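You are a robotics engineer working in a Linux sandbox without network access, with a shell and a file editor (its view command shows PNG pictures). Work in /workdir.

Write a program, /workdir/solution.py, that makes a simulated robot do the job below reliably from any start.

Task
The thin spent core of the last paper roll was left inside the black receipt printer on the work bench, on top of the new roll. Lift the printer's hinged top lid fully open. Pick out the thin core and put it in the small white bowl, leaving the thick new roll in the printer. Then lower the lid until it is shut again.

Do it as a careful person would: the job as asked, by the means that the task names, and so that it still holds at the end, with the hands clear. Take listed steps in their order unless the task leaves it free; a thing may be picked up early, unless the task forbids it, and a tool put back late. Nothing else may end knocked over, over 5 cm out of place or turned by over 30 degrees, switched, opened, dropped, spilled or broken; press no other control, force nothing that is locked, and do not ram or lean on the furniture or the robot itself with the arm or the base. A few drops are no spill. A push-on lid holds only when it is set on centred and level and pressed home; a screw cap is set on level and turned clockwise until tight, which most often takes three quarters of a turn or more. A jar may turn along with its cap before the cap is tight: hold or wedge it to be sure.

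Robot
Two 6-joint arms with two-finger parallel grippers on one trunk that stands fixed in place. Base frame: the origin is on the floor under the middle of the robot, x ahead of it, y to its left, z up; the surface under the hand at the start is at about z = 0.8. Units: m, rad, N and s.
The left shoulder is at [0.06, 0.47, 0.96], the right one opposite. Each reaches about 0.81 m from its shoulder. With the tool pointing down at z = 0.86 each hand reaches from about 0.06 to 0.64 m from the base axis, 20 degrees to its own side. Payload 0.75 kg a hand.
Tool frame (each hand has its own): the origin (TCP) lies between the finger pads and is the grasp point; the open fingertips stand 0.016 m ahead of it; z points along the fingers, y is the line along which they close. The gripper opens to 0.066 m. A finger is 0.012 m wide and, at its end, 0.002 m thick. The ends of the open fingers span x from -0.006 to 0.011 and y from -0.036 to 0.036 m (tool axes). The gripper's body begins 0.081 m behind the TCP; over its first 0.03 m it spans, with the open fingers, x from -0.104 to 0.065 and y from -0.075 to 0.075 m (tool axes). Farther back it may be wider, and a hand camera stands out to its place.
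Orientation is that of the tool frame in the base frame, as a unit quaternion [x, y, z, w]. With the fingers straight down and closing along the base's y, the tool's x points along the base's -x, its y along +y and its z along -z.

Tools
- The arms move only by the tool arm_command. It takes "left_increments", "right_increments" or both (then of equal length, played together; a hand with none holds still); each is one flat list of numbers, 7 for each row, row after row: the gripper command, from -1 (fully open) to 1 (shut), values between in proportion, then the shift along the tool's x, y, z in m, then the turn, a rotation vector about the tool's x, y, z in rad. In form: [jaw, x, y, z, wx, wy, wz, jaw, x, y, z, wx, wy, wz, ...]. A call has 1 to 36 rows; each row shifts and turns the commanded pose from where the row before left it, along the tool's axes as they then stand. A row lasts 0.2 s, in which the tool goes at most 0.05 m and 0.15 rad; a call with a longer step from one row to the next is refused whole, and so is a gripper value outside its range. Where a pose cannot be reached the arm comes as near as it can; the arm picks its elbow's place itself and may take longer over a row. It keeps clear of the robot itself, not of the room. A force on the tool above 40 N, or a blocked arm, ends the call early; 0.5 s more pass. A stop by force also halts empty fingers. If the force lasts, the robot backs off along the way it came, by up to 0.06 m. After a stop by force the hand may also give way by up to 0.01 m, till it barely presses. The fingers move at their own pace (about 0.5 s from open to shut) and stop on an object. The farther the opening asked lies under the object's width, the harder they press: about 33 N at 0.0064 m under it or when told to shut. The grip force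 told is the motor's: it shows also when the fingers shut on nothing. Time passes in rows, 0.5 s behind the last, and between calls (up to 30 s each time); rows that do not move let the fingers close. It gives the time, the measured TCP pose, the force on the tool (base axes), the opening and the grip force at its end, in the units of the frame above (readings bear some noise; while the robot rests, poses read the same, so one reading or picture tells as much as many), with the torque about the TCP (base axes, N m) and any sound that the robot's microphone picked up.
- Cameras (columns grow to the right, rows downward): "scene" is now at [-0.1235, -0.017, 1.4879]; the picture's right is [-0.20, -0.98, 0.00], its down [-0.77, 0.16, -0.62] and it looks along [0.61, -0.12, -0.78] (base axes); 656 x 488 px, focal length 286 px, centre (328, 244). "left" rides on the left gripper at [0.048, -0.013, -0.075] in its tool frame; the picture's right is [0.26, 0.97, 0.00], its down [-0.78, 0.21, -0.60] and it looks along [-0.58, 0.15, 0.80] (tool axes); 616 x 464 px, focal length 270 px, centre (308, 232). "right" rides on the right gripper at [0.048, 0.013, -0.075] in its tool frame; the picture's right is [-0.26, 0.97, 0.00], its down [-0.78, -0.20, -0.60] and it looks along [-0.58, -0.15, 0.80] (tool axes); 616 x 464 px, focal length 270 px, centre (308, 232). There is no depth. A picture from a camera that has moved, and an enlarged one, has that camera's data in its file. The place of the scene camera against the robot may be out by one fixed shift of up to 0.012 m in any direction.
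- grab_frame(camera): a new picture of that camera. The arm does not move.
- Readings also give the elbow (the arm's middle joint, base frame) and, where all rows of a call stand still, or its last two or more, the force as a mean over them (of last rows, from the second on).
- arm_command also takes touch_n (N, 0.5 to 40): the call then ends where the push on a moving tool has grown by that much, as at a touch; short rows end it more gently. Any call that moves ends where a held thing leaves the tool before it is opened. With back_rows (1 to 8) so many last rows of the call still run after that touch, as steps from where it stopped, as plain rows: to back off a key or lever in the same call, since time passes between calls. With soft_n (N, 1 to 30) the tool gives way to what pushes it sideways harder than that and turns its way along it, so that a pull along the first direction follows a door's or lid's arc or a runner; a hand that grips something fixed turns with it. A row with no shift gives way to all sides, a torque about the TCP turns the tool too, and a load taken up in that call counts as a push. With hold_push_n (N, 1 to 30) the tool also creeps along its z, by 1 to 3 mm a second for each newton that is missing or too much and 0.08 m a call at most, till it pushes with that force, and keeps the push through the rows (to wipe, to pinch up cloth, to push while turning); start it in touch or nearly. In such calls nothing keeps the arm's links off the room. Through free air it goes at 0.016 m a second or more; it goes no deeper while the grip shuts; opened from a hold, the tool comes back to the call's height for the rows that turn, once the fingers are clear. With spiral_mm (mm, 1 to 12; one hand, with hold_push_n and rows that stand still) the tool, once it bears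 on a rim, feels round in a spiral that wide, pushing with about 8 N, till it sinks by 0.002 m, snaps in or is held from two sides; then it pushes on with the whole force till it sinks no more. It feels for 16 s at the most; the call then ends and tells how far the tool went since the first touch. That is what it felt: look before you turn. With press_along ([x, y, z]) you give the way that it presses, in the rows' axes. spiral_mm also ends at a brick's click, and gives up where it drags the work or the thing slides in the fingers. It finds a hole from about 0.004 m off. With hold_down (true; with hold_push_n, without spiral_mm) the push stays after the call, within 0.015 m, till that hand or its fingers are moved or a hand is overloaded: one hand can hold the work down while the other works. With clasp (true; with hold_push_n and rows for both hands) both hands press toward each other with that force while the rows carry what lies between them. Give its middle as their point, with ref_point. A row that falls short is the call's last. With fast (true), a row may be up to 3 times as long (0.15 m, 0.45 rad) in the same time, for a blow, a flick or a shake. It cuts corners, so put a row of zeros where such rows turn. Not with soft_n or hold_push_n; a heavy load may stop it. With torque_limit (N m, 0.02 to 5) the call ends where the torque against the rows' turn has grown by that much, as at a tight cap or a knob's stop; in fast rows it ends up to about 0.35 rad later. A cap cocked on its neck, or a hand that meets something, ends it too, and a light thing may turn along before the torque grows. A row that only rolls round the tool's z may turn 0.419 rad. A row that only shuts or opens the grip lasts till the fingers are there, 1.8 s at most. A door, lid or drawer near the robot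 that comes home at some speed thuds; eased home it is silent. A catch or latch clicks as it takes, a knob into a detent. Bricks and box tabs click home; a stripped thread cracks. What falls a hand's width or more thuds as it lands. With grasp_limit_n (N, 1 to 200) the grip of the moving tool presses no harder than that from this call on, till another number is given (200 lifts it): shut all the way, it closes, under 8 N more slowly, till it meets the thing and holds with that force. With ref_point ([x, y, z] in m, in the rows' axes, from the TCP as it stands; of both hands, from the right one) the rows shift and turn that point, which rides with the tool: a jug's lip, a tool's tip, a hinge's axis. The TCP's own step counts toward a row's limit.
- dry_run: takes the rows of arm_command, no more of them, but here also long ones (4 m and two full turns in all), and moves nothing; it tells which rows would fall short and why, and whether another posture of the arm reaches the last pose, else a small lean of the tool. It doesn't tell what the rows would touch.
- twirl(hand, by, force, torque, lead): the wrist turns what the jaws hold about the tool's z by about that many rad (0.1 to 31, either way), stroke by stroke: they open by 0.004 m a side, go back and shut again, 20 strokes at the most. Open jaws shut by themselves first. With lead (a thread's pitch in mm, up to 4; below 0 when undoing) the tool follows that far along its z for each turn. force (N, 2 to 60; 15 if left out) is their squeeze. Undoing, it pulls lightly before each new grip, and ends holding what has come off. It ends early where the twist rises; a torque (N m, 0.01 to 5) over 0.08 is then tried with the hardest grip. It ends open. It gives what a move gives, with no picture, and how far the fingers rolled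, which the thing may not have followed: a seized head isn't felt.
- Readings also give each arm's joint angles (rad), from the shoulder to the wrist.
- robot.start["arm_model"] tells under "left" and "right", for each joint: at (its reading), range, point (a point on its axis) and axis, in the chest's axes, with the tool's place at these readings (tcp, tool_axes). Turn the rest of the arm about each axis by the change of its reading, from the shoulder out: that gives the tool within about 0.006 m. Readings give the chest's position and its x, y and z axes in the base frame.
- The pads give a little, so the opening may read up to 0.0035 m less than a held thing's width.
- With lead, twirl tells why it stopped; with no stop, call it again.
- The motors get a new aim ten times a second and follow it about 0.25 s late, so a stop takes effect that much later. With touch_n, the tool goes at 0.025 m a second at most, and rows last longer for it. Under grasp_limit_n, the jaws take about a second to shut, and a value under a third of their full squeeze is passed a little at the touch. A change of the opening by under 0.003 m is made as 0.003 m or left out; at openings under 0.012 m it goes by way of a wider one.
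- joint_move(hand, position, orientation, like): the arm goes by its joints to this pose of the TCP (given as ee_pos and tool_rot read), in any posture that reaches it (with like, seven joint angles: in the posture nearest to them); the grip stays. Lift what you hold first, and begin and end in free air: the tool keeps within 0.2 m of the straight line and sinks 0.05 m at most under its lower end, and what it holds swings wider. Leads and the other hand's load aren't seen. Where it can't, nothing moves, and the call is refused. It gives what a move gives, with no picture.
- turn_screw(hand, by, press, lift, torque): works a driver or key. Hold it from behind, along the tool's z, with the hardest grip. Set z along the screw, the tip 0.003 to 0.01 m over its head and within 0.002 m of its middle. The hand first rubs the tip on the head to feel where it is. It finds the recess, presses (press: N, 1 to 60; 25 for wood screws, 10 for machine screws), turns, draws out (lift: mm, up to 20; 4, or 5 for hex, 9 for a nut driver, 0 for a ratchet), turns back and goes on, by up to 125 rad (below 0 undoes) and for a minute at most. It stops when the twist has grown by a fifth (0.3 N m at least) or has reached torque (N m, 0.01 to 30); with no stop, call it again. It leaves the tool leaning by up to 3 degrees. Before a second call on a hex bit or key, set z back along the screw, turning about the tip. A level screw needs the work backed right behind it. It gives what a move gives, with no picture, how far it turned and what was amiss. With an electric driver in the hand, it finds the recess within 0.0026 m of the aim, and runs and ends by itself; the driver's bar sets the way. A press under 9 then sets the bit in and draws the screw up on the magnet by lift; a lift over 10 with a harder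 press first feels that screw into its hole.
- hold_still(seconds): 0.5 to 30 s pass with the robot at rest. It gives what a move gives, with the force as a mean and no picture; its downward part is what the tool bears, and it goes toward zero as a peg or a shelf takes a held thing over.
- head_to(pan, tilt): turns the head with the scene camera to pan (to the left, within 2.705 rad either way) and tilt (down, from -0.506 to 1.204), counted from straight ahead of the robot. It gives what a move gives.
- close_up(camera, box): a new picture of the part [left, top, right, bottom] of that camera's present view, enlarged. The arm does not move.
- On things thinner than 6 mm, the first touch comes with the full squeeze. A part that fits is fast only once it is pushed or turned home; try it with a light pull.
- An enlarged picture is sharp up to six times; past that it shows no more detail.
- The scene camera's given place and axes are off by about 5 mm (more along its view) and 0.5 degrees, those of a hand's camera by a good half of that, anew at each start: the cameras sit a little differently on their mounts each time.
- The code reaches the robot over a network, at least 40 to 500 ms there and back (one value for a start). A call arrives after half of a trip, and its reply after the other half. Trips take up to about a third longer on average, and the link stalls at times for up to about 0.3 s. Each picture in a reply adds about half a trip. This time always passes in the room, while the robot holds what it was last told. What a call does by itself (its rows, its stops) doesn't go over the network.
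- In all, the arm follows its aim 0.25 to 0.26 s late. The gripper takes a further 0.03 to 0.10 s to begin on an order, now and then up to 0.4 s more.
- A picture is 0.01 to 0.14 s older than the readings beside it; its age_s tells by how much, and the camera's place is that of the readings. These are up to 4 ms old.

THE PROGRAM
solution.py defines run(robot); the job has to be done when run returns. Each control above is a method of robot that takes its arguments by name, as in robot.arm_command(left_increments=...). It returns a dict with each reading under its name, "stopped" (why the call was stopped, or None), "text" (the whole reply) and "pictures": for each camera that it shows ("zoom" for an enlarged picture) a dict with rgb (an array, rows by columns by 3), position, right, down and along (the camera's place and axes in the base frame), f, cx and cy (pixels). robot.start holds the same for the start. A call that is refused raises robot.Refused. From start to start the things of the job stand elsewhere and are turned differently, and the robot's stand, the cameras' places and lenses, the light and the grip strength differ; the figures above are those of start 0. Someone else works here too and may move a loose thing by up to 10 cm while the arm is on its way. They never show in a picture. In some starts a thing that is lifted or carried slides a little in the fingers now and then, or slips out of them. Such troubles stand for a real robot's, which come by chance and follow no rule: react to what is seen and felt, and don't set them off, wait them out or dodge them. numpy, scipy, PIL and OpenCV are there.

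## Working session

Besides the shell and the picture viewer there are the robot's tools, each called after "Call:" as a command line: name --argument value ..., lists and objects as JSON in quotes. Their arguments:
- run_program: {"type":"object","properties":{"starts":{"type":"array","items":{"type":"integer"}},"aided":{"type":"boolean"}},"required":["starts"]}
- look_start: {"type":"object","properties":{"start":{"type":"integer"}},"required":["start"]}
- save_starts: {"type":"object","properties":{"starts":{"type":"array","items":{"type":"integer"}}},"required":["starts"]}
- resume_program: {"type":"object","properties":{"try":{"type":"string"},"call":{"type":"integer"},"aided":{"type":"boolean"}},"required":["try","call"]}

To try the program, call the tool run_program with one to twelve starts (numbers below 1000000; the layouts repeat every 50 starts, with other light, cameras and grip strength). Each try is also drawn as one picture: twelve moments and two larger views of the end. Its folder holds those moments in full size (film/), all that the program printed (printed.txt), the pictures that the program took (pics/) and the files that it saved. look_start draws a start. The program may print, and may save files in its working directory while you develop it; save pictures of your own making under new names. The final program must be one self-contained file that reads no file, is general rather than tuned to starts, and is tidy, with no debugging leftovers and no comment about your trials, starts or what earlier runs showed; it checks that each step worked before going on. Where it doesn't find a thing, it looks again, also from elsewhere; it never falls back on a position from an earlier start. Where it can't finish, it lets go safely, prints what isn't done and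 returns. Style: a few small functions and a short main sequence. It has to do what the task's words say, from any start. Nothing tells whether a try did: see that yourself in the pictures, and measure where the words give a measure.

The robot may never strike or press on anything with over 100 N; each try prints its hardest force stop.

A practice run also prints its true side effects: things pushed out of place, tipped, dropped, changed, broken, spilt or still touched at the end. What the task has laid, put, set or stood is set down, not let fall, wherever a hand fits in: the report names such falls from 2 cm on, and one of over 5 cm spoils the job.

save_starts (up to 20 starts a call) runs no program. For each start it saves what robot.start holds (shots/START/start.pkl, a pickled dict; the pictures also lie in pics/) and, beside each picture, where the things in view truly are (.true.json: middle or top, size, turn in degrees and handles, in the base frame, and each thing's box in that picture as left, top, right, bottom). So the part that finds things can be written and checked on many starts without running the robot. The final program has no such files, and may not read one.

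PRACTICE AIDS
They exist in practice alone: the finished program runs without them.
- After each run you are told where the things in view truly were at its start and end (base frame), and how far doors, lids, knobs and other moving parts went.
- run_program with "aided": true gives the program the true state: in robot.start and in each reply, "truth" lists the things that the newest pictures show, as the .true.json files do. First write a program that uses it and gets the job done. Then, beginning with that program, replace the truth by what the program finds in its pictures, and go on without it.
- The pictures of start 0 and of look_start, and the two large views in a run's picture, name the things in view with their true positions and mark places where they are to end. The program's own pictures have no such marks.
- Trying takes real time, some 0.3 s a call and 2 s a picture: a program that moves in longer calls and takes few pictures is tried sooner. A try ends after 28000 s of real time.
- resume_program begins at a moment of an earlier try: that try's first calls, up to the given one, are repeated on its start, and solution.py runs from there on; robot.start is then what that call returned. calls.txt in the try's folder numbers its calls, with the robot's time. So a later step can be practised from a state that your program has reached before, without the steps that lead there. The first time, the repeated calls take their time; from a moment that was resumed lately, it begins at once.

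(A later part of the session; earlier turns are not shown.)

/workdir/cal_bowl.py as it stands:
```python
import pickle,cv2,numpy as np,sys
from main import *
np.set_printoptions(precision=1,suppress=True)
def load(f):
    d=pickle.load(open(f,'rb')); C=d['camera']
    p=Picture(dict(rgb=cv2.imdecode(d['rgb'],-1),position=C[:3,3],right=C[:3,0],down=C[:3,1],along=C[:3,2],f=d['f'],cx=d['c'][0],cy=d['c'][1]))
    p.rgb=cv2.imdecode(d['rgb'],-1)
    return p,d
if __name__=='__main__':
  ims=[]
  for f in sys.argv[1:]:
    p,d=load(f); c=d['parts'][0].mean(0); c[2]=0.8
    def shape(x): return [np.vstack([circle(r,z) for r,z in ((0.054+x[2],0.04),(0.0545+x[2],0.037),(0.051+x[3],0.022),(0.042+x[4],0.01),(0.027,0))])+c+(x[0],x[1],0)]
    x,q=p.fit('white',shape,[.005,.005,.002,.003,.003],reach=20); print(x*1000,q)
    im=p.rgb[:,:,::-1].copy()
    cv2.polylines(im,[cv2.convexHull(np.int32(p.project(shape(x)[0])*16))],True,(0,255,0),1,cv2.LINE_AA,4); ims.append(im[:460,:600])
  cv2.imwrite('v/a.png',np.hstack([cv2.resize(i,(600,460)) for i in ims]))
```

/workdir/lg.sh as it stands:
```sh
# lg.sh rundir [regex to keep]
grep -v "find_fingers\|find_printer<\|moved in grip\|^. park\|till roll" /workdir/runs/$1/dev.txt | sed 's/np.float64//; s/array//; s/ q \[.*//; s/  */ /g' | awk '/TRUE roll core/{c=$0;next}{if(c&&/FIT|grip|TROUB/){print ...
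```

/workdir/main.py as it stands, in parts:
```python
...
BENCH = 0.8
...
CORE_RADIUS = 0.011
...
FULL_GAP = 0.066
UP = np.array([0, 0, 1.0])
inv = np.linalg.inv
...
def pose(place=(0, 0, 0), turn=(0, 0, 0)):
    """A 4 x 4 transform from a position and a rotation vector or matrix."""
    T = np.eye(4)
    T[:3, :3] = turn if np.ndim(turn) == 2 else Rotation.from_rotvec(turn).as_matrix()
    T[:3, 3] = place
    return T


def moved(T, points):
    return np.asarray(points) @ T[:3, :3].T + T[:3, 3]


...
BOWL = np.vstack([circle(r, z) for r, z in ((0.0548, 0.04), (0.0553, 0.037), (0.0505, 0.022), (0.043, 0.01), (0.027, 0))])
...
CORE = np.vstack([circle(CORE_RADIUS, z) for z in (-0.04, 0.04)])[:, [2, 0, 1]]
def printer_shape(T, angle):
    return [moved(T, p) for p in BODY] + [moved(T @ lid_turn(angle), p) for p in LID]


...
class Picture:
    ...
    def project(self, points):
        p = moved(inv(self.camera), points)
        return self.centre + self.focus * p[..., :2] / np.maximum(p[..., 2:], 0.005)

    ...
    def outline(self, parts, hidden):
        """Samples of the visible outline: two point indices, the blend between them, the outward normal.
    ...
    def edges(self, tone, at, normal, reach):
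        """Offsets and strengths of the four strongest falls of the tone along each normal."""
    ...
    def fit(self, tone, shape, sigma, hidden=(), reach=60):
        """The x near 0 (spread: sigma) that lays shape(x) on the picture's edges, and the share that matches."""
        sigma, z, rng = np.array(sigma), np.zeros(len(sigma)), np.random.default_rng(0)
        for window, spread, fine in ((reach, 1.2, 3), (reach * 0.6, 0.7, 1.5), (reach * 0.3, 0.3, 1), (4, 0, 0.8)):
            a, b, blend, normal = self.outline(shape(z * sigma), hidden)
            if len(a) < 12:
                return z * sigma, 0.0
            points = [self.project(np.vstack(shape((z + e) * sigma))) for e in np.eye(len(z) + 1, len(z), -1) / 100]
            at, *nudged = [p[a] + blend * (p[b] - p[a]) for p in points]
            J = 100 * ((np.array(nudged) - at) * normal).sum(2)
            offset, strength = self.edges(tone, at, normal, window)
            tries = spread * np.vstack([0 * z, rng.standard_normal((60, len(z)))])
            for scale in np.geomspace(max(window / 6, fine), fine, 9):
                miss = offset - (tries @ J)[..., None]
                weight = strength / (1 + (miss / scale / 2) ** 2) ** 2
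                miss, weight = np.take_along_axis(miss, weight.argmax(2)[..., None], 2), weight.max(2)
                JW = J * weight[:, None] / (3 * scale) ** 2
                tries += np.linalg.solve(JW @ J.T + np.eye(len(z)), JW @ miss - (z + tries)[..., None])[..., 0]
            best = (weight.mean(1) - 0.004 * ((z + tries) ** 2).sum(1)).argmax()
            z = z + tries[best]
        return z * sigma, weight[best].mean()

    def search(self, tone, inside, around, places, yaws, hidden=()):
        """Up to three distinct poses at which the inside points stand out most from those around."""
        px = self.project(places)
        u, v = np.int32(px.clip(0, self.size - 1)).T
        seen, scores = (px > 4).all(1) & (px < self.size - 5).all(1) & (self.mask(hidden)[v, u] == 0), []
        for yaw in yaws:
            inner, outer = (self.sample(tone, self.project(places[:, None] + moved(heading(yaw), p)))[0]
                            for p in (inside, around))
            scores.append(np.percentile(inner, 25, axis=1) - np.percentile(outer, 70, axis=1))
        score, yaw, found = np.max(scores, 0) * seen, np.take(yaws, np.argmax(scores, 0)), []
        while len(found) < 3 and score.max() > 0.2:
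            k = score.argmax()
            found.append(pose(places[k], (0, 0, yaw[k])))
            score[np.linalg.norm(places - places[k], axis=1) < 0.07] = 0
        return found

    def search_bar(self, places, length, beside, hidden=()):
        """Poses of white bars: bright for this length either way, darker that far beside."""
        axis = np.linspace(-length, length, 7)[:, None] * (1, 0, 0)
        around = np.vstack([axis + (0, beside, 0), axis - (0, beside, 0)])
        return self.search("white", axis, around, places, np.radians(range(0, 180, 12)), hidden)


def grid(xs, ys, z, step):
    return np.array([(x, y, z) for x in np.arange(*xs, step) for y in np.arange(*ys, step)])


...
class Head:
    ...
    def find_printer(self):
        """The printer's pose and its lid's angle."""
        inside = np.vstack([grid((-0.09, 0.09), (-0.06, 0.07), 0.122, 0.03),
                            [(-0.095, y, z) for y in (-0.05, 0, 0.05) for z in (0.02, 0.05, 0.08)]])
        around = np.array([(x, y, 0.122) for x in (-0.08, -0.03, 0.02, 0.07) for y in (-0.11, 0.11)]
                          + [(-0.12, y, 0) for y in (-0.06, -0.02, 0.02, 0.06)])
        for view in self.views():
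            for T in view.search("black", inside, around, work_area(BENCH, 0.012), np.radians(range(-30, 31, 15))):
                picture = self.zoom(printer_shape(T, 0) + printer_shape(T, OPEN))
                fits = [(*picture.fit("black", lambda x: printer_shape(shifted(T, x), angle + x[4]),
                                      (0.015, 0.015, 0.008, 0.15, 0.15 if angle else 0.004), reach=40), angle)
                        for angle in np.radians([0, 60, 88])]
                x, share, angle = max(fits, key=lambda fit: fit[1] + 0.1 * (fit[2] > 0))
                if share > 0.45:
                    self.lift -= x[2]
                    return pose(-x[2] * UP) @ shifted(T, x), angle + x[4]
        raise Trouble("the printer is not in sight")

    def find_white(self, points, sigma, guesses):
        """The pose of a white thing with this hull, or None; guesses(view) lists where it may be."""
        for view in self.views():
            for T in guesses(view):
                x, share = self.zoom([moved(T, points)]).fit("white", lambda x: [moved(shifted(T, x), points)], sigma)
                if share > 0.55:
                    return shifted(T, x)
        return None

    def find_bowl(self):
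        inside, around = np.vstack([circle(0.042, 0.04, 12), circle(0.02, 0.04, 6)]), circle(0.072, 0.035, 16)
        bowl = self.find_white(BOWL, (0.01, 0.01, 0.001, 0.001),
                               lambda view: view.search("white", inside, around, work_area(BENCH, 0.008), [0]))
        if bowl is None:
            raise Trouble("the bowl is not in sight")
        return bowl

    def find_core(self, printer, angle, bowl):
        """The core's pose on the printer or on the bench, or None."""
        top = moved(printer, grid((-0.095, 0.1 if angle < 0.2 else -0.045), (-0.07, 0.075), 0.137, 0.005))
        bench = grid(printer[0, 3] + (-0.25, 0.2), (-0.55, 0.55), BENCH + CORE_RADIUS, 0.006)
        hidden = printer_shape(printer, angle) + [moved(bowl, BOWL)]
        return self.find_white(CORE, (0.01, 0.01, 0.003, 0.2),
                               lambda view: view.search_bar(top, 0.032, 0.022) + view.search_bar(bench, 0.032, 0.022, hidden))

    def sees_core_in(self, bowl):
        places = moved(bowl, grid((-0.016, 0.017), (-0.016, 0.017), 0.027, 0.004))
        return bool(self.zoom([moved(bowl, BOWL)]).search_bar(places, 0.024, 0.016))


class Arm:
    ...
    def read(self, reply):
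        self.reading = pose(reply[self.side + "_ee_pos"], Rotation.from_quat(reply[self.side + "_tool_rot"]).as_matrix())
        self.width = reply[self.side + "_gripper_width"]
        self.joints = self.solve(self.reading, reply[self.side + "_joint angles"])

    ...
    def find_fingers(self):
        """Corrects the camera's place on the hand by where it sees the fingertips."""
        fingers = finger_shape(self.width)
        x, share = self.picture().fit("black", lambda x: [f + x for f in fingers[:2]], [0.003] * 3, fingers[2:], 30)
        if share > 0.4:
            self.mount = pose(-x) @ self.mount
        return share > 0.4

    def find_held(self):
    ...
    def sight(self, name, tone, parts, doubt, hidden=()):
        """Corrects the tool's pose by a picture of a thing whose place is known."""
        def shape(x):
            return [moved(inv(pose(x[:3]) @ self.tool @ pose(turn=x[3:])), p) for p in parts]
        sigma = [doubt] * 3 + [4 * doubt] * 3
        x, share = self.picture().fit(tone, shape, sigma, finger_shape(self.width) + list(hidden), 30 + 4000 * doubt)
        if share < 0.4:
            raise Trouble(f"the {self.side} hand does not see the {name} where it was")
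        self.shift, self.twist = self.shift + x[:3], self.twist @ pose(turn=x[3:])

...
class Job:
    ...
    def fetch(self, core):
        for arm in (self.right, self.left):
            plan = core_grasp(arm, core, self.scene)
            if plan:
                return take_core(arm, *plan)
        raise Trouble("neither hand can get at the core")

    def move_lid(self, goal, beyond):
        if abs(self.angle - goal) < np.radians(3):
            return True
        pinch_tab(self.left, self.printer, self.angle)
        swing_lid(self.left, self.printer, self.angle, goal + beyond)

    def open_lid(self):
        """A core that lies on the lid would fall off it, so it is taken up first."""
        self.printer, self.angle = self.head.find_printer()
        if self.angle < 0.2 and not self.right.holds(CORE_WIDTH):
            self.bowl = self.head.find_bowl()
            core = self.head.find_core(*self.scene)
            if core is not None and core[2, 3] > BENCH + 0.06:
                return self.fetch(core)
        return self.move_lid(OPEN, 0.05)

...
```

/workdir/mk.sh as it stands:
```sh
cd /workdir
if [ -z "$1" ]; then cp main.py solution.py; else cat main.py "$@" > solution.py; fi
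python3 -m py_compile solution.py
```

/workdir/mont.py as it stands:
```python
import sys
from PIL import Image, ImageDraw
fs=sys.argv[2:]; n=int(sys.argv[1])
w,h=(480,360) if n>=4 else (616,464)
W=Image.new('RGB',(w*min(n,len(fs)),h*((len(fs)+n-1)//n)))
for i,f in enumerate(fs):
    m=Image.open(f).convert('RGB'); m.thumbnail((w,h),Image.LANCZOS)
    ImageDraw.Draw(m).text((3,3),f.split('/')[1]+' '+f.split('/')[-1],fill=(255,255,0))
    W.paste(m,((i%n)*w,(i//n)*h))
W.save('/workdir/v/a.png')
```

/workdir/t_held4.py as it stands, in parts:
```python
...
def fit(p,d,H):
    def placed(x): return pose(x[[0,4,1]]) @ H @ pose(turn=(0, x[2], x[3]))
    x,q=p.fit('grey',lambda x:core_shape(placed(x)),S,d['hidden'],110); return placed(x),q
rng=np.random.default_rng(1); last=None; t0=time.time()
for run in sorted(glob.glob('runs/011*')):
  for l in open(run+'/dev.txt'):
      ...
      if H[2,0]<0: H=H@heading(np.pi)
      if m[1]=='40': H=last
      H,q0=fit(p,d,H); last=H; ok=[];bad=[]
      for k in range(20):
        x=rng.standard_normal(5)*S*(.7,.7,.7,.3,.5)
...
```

View /workdir/v/a.png

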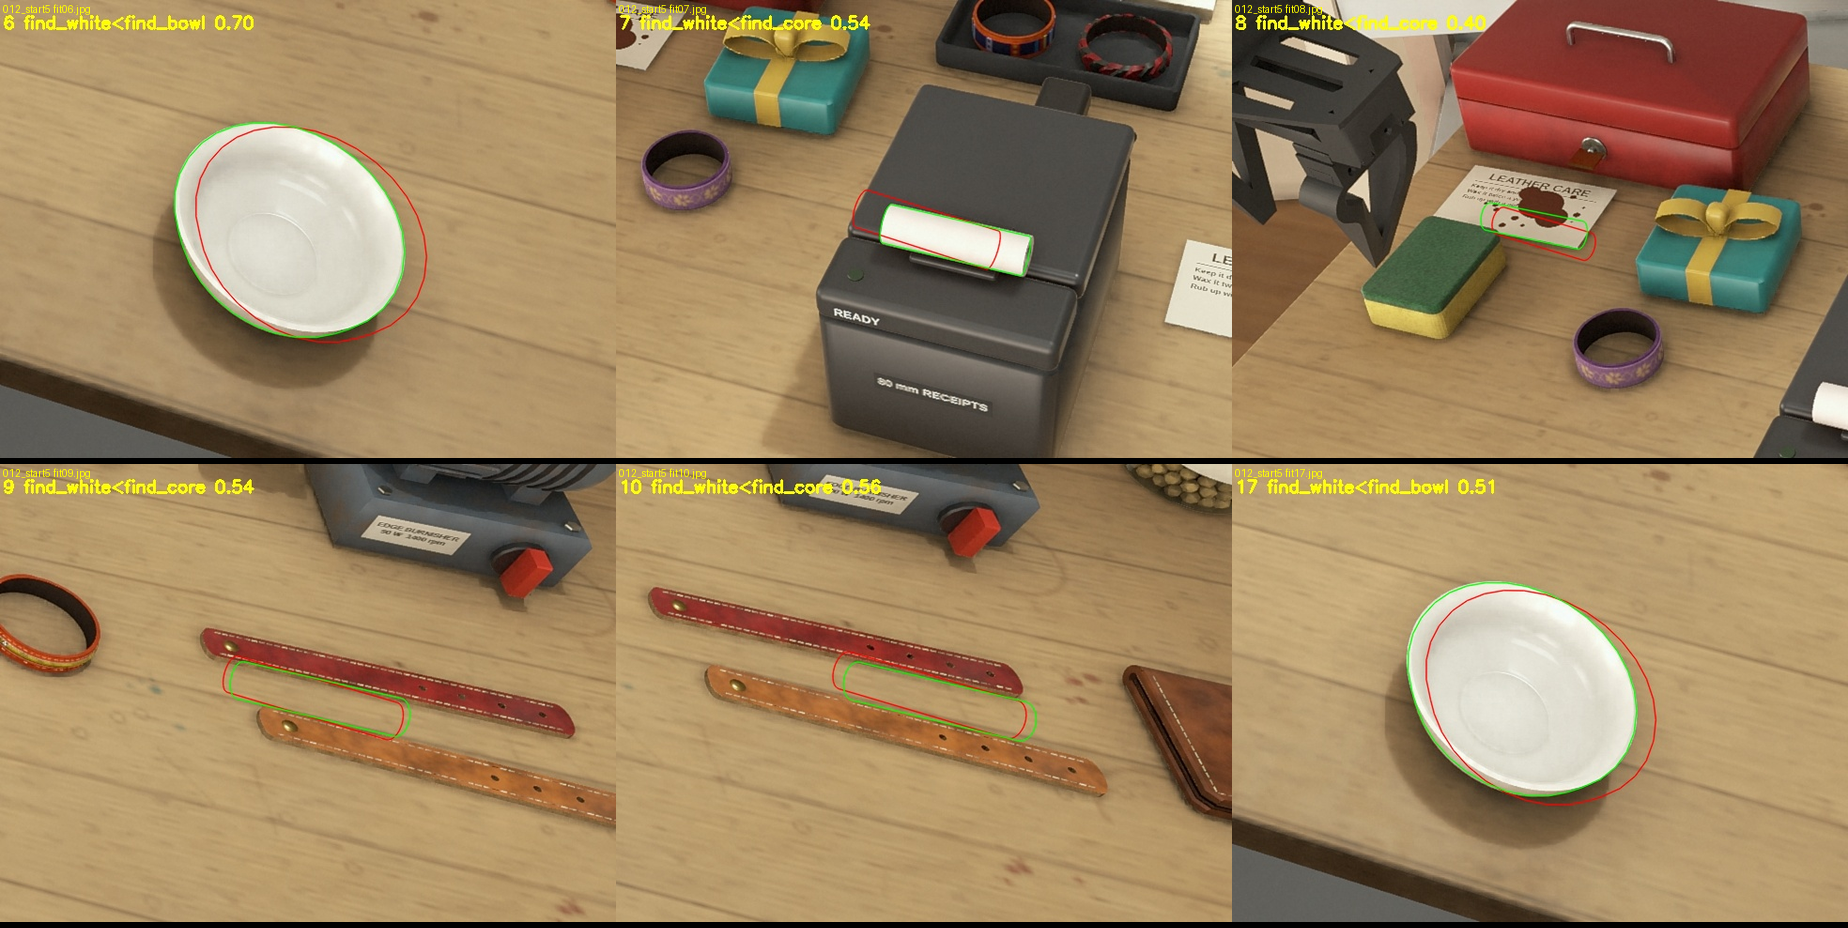

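```bash
cd /workdir && cat > t_share.py <<'EOF'
import numpy as np,glob,pickle,cv2,re,sys,collections
from main import *
from cal_bowl import load
R=collections.defaultdict(list)
for f in sorted(glob.glob('runs/'+sys.argv[1]+'/fit*.pkl')):
    p,d=load(f)
    a,b,blend,n=p.outline(d['parts'],d['hidden'])
    if len(a)<12: continue
    px=p.project(np.vstack(d['parts'])); at=px[a]+blend*(px[b]-px[a])
    o,s=p.edges(d['tone'],at,n,8)
    R[d['who']].append((f[9:-4].replace('/fit',':').replace('start',''),*[round(float((s/(1+(o/t/2)**2)**2).max(1).mean()),2) for t in (0.8,1.5,2.5)]))
for k,v in R.items():
    print(k); seen=set(); out=[]
    for r in sorted(v,key=lambda r:r[2]):
        key=(r[0].split(':')[0],round(r[2]*20))
        if key in seen: continue
        seen.add(key); out.append(f'{r[0]} {r[1]*100:.0f}/{r[2]*100:.0f}/{r[3]*100:.0f}')
    print('   ',' | '.join(out))
EOF
python3 t_share.py '012*'
```

```text
find_fingers<park
    3:46 52/58/60 | 4:01 52/63/68 | 3:01 56/66/71 | 1:12 60/67/70 | 1:48 62/68/71 | 4:12 57/68/72 | 5:106 61/68/71 | 3:12 62/72/76 | 1:21 69/75/78 | 5:13 66/76/80 | 6:01 73/78/80 | 1:40 73/83/87 | 6:17 81/85/87 | 5:02 83/86/87 | 7:12 81/86/87 | 7:01 84/89/91 | 4:02 84/90/92 | 6:02 88/91/93 | 6:26 90/93/94 | 3:39 92/94/95
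find_printer<g
    5:109 26/31/35 | 1:05 27/32/35 | 7:55 30/32/33 | 1:51 30/33/34 | 5:05 27/33/38 | 3:49 31/34/37 | 4:49 28/34/38 | 6:05 30/35/39 | 7:15 31/38/43 | 4:48 36/39/44 | 5:04 36/40/45 | 6:13 36/40/45 | 1:14 38/41/44 | 5:108 39/43/46 | 3:05 38/44/49 | 5:101 45/48/51 | 7:47 45/48/50 | 1:22 46/49/51 | 4:21 46/49/54 | 6:18 44/49/52 | 3:25 48/53/58 | 7:32 47/53/59 | 6:30 46/55/62 | 5:102 51/59/67 | 3:22 52/61/68 | 6:19 50/61/69 | 1:23 53/62/68 | 4:22 53/62/70 | 3:23 62/71/77 | 5:16 62/71/77 | 1:24 63/72/79 | 7:23 62/72/80 | 1:28 63/73/79 | 4:23 66/73/79 | 5:03 69/74/77 | 6:20 62/74/81 | 3:47 69/76/81 | 7:13 71/76/80 | 3:03 71/78/81 | 6:03 73/78/81 | 7:53 75/78/80
find_white<find_bowl
    5:30 12/16/21 | 5:25 13/18/24 | 7:26 14/20/26 | 1:41 16/23/30 | 6:27 16/23/30 | 5:59 50/67/81 | 5:32 49/68/83 | 7:27 45/70/85 | 5:17 51/73/87 | 7:24 50/75/88 | 1:42 57/79/90 | 6:28 58/79/91 | 4:24 61/80/91 | 7:30 61/82/92 | 7:40 62/83/92 | 6:06 69/86/94 | 5:06 70/87/95 | 1:16 72/88/95 | 4:06 75/90/96 | 3:24 81/92/97 | 3:40 82/93/97
find_white<find_core
    1:29 40/42/45 | 1:17 35/43/51 | 4:28 42/43/45 | 7:34 42/45/47 | 5:08 39/47/55 | 3:28 46/60/71 | 5:09 54/63/66 | 5:07 54/78/90 | 7:07 62/84/93 | 4:07 74/90/96 | 1:07 75/91/97 | 3:07 77/92/97 | 6:07 79/92/97 | 7:17 78/92/97 | 3:17 82/94/97 | 4:17 87/95/98 | 1:18 90/96/98
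sight<take_core
    3:08 75/82/86 | 3:09 82/86/88 | 4:09 79/87/90 | 7:10 83/87/88 | 4:08 80/88/91 | 6:09 83/88/90 | 1:10 86/89/90 | 7:08 86/90/91 | 1:32 92/94/95 | 3:31 92/94/95 | 7:37 91/94/94
find_held<take_core
    1:34 61/66/68 | 6:11 65/69/71 | 4:33 62/72/75 | 1:11 76/81/83 | 7:39 74/81/84 | 3:33 79/84/85 | 4:11 81/85/86 | 7:11 80/87/90 | 3:11 89/93/94
sight<pinch_tab
    5:12 45/52/55 | 1:20 46/56/62 | 4:19 47/56/62 | 3:19 54/63/69 | 6:32 57/63/67 | 7:19 55/64/70 | 4:44 58/68/77 | 1:19 65/69/71 | 5:11 61/69/73 | 6:16 58/69/75 | 3:44 58/71/79 | 5:104 63/73/80 | 1:47 69/77/80 | 4:45 70/78/81 | 3:18 74/79/81 | 5:105 72/80/84 | 6:15 75/80/83 | 7:50 70/80/86 | 7:51 74/84/87 | 6:33 79/87/91
find_held<lay_in_bowl
    1:36 48/49/50 | 4:35 49/51/51 | 6:24 51/53/53 | 4:37 55/57/58 | 7:43 55/57/58 | 1:38 56/58/58 | 3:35 57/59/60 | 7:41 58/62/64
sight<lay_in_bowl
    4:36 62/79/88 | 1:39 70/81/85 | 3:36 69/83/91 | 6:23 72/84/90 | 1:37 71/85/92 | 7:44 72/86/92 | 7:42 79/90/94
```

```bash
cd /workdir && python3 mont.py 4 runs/012_start3/fit28.jpg runs/012_start3/fit29.jpg runs/012_start1/fit17.jpg runs/012_start1/fit29.jpg runs/012_start7/fit34.jpg runs/012_start5/fit12.jpg runs/012_start1/fit36.jpg runs/012_start4/fit36.jpg runs/012_start7/fit27.jpg runs/012_start7/fit24.jpg runs/012_start6/fit19.jpg runs/012_start6/fit20.jpg; for s in 1 3 4 6 7; do echo == $s; bash lg.sh 012_start$s 'TROUB|STOP|TEXT|find_printer|TRUE small|TRUE pt' ; done
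```

```text
== 1
 TRUE small bowl ([0.293, -0.06, 0.821], -88.0, 0)
 TRUE pt printer ([0.45, 0.2, 0.861], -90.0, 0)
 find_printer (([0.4539, 0.1989, 0.8 ]), (0.1)) -0.0
 find_printer (([0.454 , 0.1988, 0.8 ]), (0.1)) 0.0
 TRUE pt printer ([0.449, 0.199, 0.861], -91.0, 0)
 TRUE pt printer ([0.449, 0.199, 0.862], -91.0, 0)
 TRUE pt printer ([0.449, 0.199, 0.861], -91.0, 0)
 find_printer (([0.4558, 0.1991, 0.8 ]), (-1.0)) 93.7
 find_printer (([0.456 , 0.1993, 0.8 ]), (-1.0)) 93.8
 TRUE small bowl ([0.293, -0.058, 0.822], -88.0, 4)
 TRUE small bowl ([0.293, -0.059, 0.821], -88.0, 0)
 find_printer (([0.456 , 0.1993, 0.8 ]), (-1.0)) 93.8
 TRUE pt printer ([0.445, 0.199, 0.861], -91.0, 0)
 TEXT heard: click
 TRUE pt printer ([0.443, 0.2, 0.861], -91.0, 0)
 find_printer (([0.4468, 0.1984, 0.8 ]), (-1.3)) 0.0
== 3
 TRUE small bowl ([0.479, -0.206, 0.821], -154.0, 0)
 TRUE pt printer ([0.5, 0.15, 0.861], -90.0, 0)
 find_printer (([0.5096, 0.1658, 0.8 ]), (0.2)) -0.0
 find_printer (([0.51 , 0.1659, 0.8 ]), (0.2)) 0.0
 TRUE pt printer ([0.5, 0.151, 0.861], -90.0, 0)
 TRUE pt printer ([0.5, 0.15, 0.861], -90.0, 0)
 TRUE pt printer ([0.501, 0.152, 0.861], -91.0, 0)
 find_printer (([0.5132, 0.1681, 0.8 ]), (-1.0)) 95.4
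 find_printer (([0.513 , 0.1681, 0.8 ]), (-1.1)) 95.5
 TRUE small bowl ([0.479, -0.205, 0.821], -154.0, 2)
 TRUE small bowl ([0.479, -0.205, 0.821], -155.0, 0)
 find_printer (([0.5131, 0.1682, 0.8 ]), (-1.1)) 95.5
 TRUE pt printer ([0.496, 0.157, 0.861], -90.0, 0)
 TEXT heard: click
 TRUE pt printer ([0.492, 0.159, 0.861], -89.0, 0)
 TRUE pt printer ([0.492, 0.159, 0.861], -90.0, 0)
 find_printer (([0.5022, 0.1751, 0.8 ]), (0.6)) 0.0
== 4
 TRUE small bowl ([0.399, -0.021, 0.821], 82.0, 0)
 TRUE pt printer ([0.45, 0.15, 0.861], -90.0, 0)
 find_printer (([0.4545, 0.1627, 0.8 ]), (0.2)) -0.0
 find_printer (([0.4546, 0.1628, 0.8 ]), (0.2)) -0.0
 find_printer (([0.4574, 0.1636, 0.8 ]), (-0.4)) 95.6
 find_printer (([0.4574, 0.1636, 0.8 ]), (-0.4)) 95.5
 TRUE small bowl ([0.399, -0.021, 0.821], 82.0, 1)
 TRUE small bowl ([0.399, -0.021, 0.821], 82.0, 0)
 find_printer (([0.4574, 0.1636, 0.8 ]), (-0.4)) 95.6
 TRUE pt printer ([0.446, 0.152, 0.861], -89.0, 0)
 TEXT heard: click
 TRUE pt printer ([0.442, 0.153, 0.861], -89.0, 0)
 find_printer (([0.4473, 0.1661, 0.8 ]), (1.1)) 0.0
== 6
 TRUE small bowl ([0.256, -0.139, 0.821], 2.0, 0)
 TRUE pt printer ([0.45, 0.15, 0.861], -90.0, 0)
 find_printer (([0.44 , 0.1454, 0.8 ]), (0.4)) 0.0
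 find_printer (([0.4402, 0.1456, 0.8 ]), (0.4)) 0.0
 find_printer (([0.4418, 0.146 , 0.8 ]), (0.4)) 94.4
 find_printer (([0.442 , 0.1461, 0.8 ]), (0.4)) 94.5
 TRUE pt printer ([0.451, 0.15, 0.861], -90.0, 0)
 TRUE pt printer ([0.45, 0.15, 0.861], -90.0, 0)
 TEXT heard: click
 TRUE pt printer ([0.449, 0.15, 0.861], -90.0, 0)
 find_printer (([0.4391, 0.1453, 0.8 ]), (0.2)) 0.0
== 7
 TRUE small bowl ([0.392, -0.156, 0.821], -177.0, 0)
 TRUE pt printer ([0.45, 0.15, 0.861], -90.0, 0)
 find_printer (([0.4602, 0.1498, 0.8 ]), (0.3)) -0.0
 find_printer (([0.4601, 0.1498, 0.8 ]), (0.3)) 0.0
 TRUE pt printer ([0.451, 0.152, 0.861], -89.0, 0)
 TRUE pt printer ([0.451, 0.152, 0.862], -89.0, 0)
 TRUE pt printer ([0.452, 0.152, 0.862], -89.0, 1)
 TRUE pt printer ([0.451, 0.152, 0.861], -89.0, 0)
 find_printer (([0.464 , 0.1526, 0.8 ]), (1.3)) 92.6
 find_printer (([0.4632, 0.1549, 0.8 ]), (1.1)) 92.8
 TRUE small bowl ([0.392, -0.156, 0.821], -178.0, 0)
 find_printer (([0.4631, 0.1549, 0.8 ]), (1.1)) 92.8
 TRUE pt printer ([0.446, 0.152, 0.861], -89.0, 0)
 TEXT heard: click
 TRUE pt printer ([0.443, 0.151, 0.861], -90.0, 0)
 find_printer (([0.4524, 0.1526, 0.8 ]), (0.3)) 0.0
```

View /workdir/v/a.png

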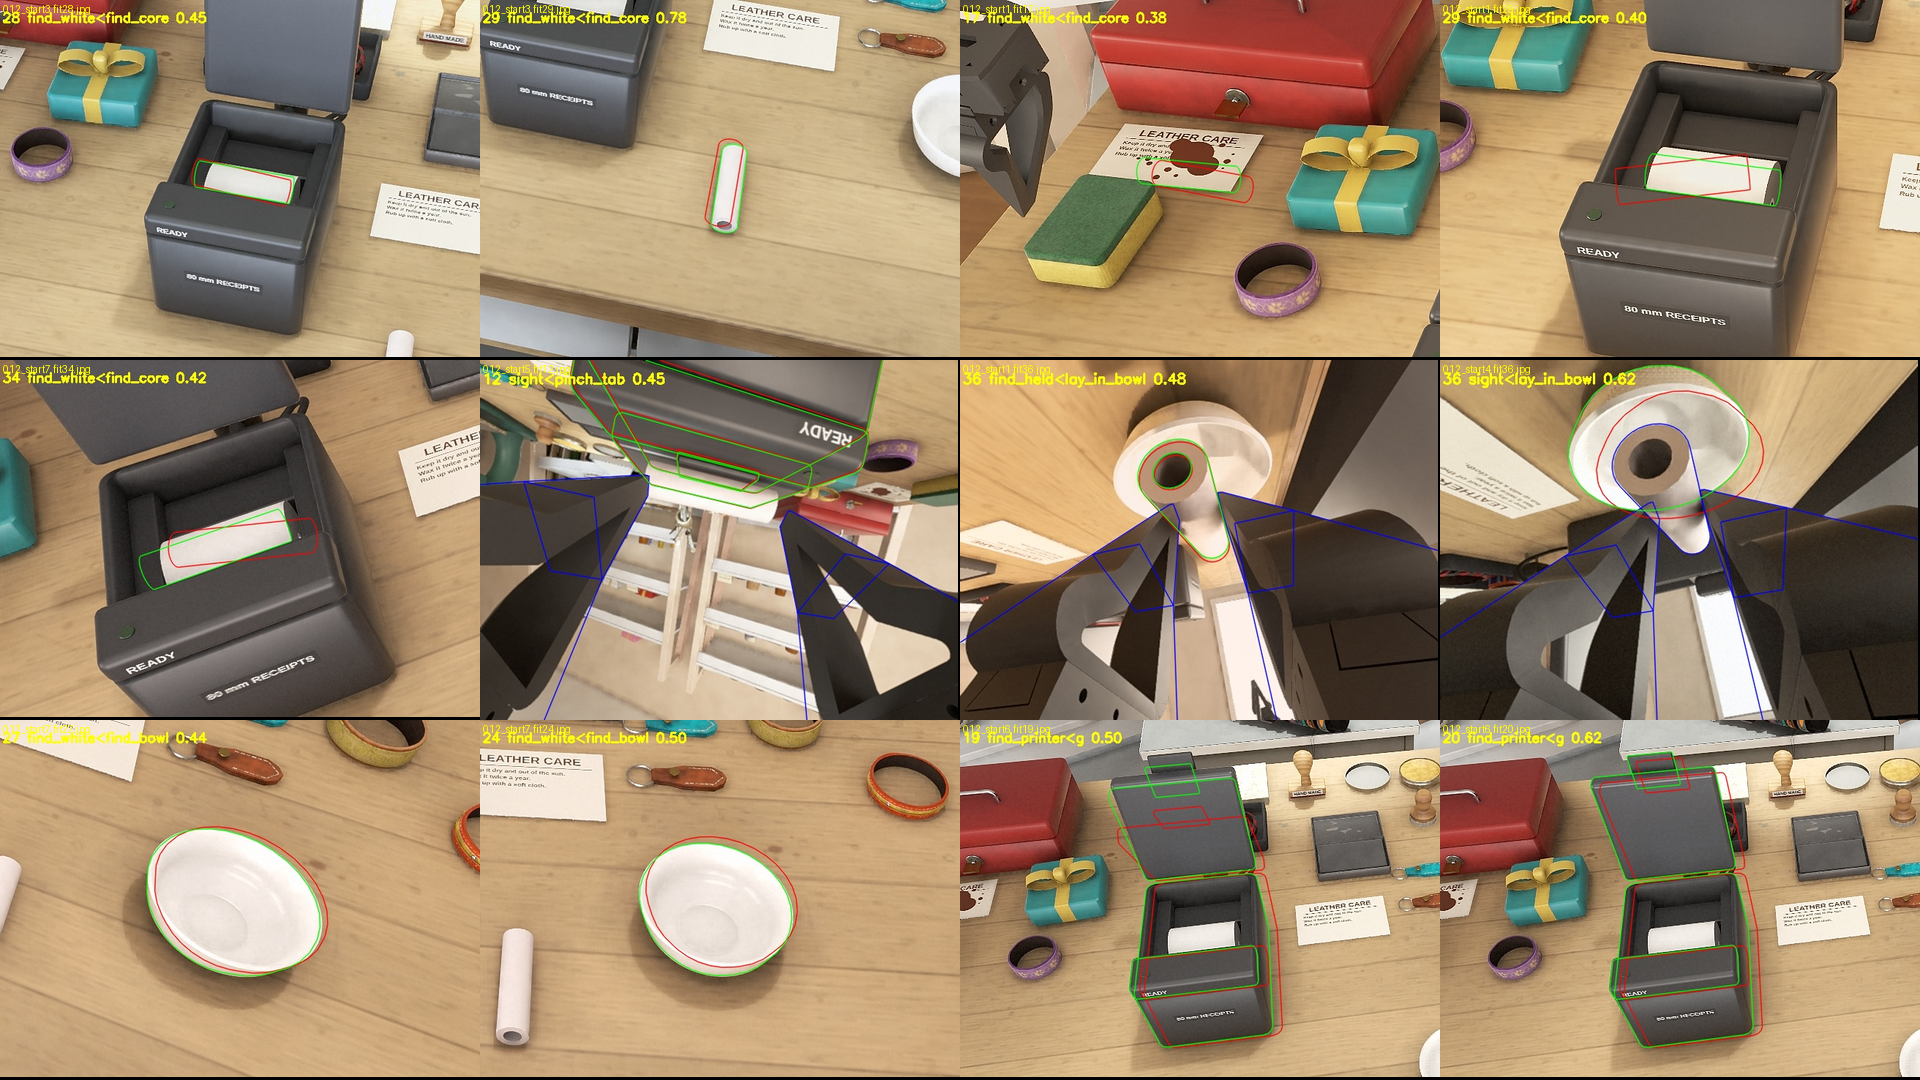

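```bash
cd /workdir && python3 - <<'EOF'
s=open('main.py').read()
def rep(a,b):
    global s
    assert s.count(a)==1,a
    s=s.replace(a,b)
def between_(a,b,new):
    global s
    i=s.index(a); j=s.index(b,i) if b else len(s)
    s=s[:i]+new+s[j:]
rep('''        return z * sigma, weight[best].mean()''','''        return z * sigma, (weight[best] ** 0 * (strength / (1 + ((offset - (tries[best] @ J)[:, None]) / 5) ** 2) ** 2).max(1)).mean()'''.replace("(weight[best] ** 0 * (","(").replace(".max(1)).mean()",".max(1).mean()"))
rep('''np.percentile(inner, 25, axis=1) - np.percentile(outer, 70, axis=1))''','''np.percentile(inner, 25, axis=1) - np.percentile(outer, 70, axis=1).clip(np.median(outer)))''')
rep('''if share > 0.45:
                    self.lift''','''if share > 0.55:
                    self.lift''')
rep('''if share > 0.55:
                    return shifted''','''if share > 0.65:
                    return shifted''')
between_('''    def find_core(self''','''    def sees_core_in''','''    def find_core(self, places, hidden=()):
        return self.find_white(CORE, (0.01, 0.01, 0.003, 0.2), lambda view: view.search_bar(places, 0.032, 0.022, hidden))

''')
rep('''            self.bowl = self.head.find_bowl()
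            core = self.head.find_core(*self.scene)
            if core is not None and core[2, 3] > BENCH + 0.06:
                return self.fetch(core)''','''            self.bowl = self.head.find_bowl()
            core = self.head.find_core(moved(self.printer, grid((-0.095, 0.1), (-0.07, 0.075), 0.137, 0.005)))
            if core is not None:
                return self.fetch(core)''')
rep('''        core = self.head.find_core(*self.scene)
''','''        bench = grid(self.printer[0, 3] + (-0.25, 0.2), (-0.55, 0.55), BENCH + CORE_RADIUS, 0.006)
        core = self.head.find_core(bench, printer_shape(self.printer, self.angle) + [moved(self.bowl, BOWL)])
''')
rep('''        if share < 0.4:
            raise''','''        if share < 0.5:
            raise''')
rep('''np.radians(3):''','''np.radians(4):''')
open('main.py','w').write(s)
EOF
grep -n "return z \* sigma" main.py
sed -i "s/runs\/011\*/runs\/012*/; s/if m\[1\]=='40': H=last/pass/; s/range(20)/range(10)/; s/d\['hidden'\],110)/d['hidden'],100)/" t_held4.py; python3 t_held4.py > /tmp/a; python3 t_held4.py '"grey": [black, white]' '"grey": [black, white, -white]' > /tmp/b; paste /tmp/a /tmp/b | column -t -s$'\t'
```

```text
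180:                return z * sigma, 0.0
194:        return z * sigma, (strength / (1 + ((offset - (tries[best] @ J)[:, None]) / 5) ** 2) ** 2).max(1).mean()bash: column: command not found
```

```bash
cd /workdir && paste /tmp/a /tmp/b
```

```text
012_start1 11 0.83 10 bad []	012_start1 11 0.97 10 bad []
012_start1 34 0.68 10 bad []	012_start1 34 0.93 10 bad []
012_start1 36 0.49 6 bad [42. 31. 42. 42.]	012_start1 36 0.88 10 bad []
012_start1 38 0.58 7 bad [23. 37. 41.]	012_start1 38 0.92 10 bad []
012_start3 11 0.94 10 bad []	012_start3 11 0.97 9 bad [41.]
012_start3 33 0.85 10 bad []	012_start3 33 0.93 10 bad []
012_start3 35 0.6 8 bad [39. 39.]	012_start3 35 0.9 10 bad []
012_start3 37 0.6 5 bad [36. 33. 45. 33. 40.]	012_start3 37 0.91 10 bad []
012_start4 11 0.86 10 bad []	012_start4 11 0.95 10 bad []
012_start4 33 0.75 10 bad []	012_start4 33 0.92 10 bad []
012_start4 35 0.51 1 bad [47. 41. 32. 35. 28. 32. 34. 33. 34.]	012_start4 35 0.89 10 bad []
012_start4 37 0.35 2 bad [32. 14. 42. 24. 23. 58. 33. 27.]	012_start4 37 0.92 10 bad []
012_start6 11 0.71 9 bad [18.]	012_start6 11 0.72 9 bad [65.]
012_start6 22 0.58 5 bad [31. 26. 36. 41. 34.]	012_start6 22 0.92 10 bad []
012_start6 24 0.53 7 bad [32. 22. 24.]	012_start6 24 0.93 9 bad [68.]
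012_start7 11 0.9 10 bad []	012_start7 11 0.97 9 bad [36.]
012_start7 39 0.84 10 bad []	012_start7 39 0.92 10 bad []
012_start7 41 0.64 10 bad []	012_start7 41 0.76 10 bad []
012_start7 43 0.58 6 bad [42. 42. 42. 38.]	012_start7 43 0.93 10 bad []
21.990476846694946	24.38454246520996
```

```bash
cd /workdir && python3 - <<'EOF'
s=open('main.py').read()
def rep(a,b):
    global s
    assert s.count(a)==1,a
    s=s.replace(a,b)
rep('"grey": [black, white]','"any": [black, white, -white]')
s=s.replace('"grey"','"any"')
rep('''        return z * sigma, (strength / (1 + ((offset - (tries[best] @ J)[:, None]) / 5) ** 2) ** 2).max(1).mean()''',
'''        miss = offset - (tries[best] @ J)[:, None]
        return z * sigma, (strength / (1 + (miss / 5) ** 2) ** 2).max(1).mean()''')
rep('''UP = np.array''','''MATCH = {"black": 0.5, "white": 0.65, "any": 0.65}
UP = np.array''')
rep('if share > 0.55:','if share > MATCH["black"]:')
rep('if share > 0.65:','if share > MATCH["white"]:')
rep('''        if share > 0.4:
            self.mount = pose(-x) @ self.mount
        return share > 0.4
''','''        if share > MATCH["black"]:
            self.mount = pose(-x) @ self.mount
''')
rep('if share > 0.45:','if share > MATCH["any"]:')
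rep('if share < 0.5:','if share < MATCH[tone]:')
open('main.py','w').write(s)
EOF
cat > sm.sh <<'EOF'
# sm.sh runprefix : short summary of each try
for d in /workdir/runs/$1*; do r=$(basename $d); echo "== $r: $(tail -1 $d/printed.txt | cut -c1-60)"; bash /workdir/lg.sh $r 'TROUB|STOP|TEXT|Traceback|Error' | grep -v "heard: click" | uniq -c | head -12
grep "FIT" $d/dev.txt | grep -v "find_printer<" | awk '{k=$3; sub(/find_white</,"",k); if(!(k in m)||$6<m[k])m[k]=$6}END{for(k in m)printf "%s %s; ",k,m[k]; print ""}'; done
EOF
bash mk.sh dev.py
```

```text
(no output)
```

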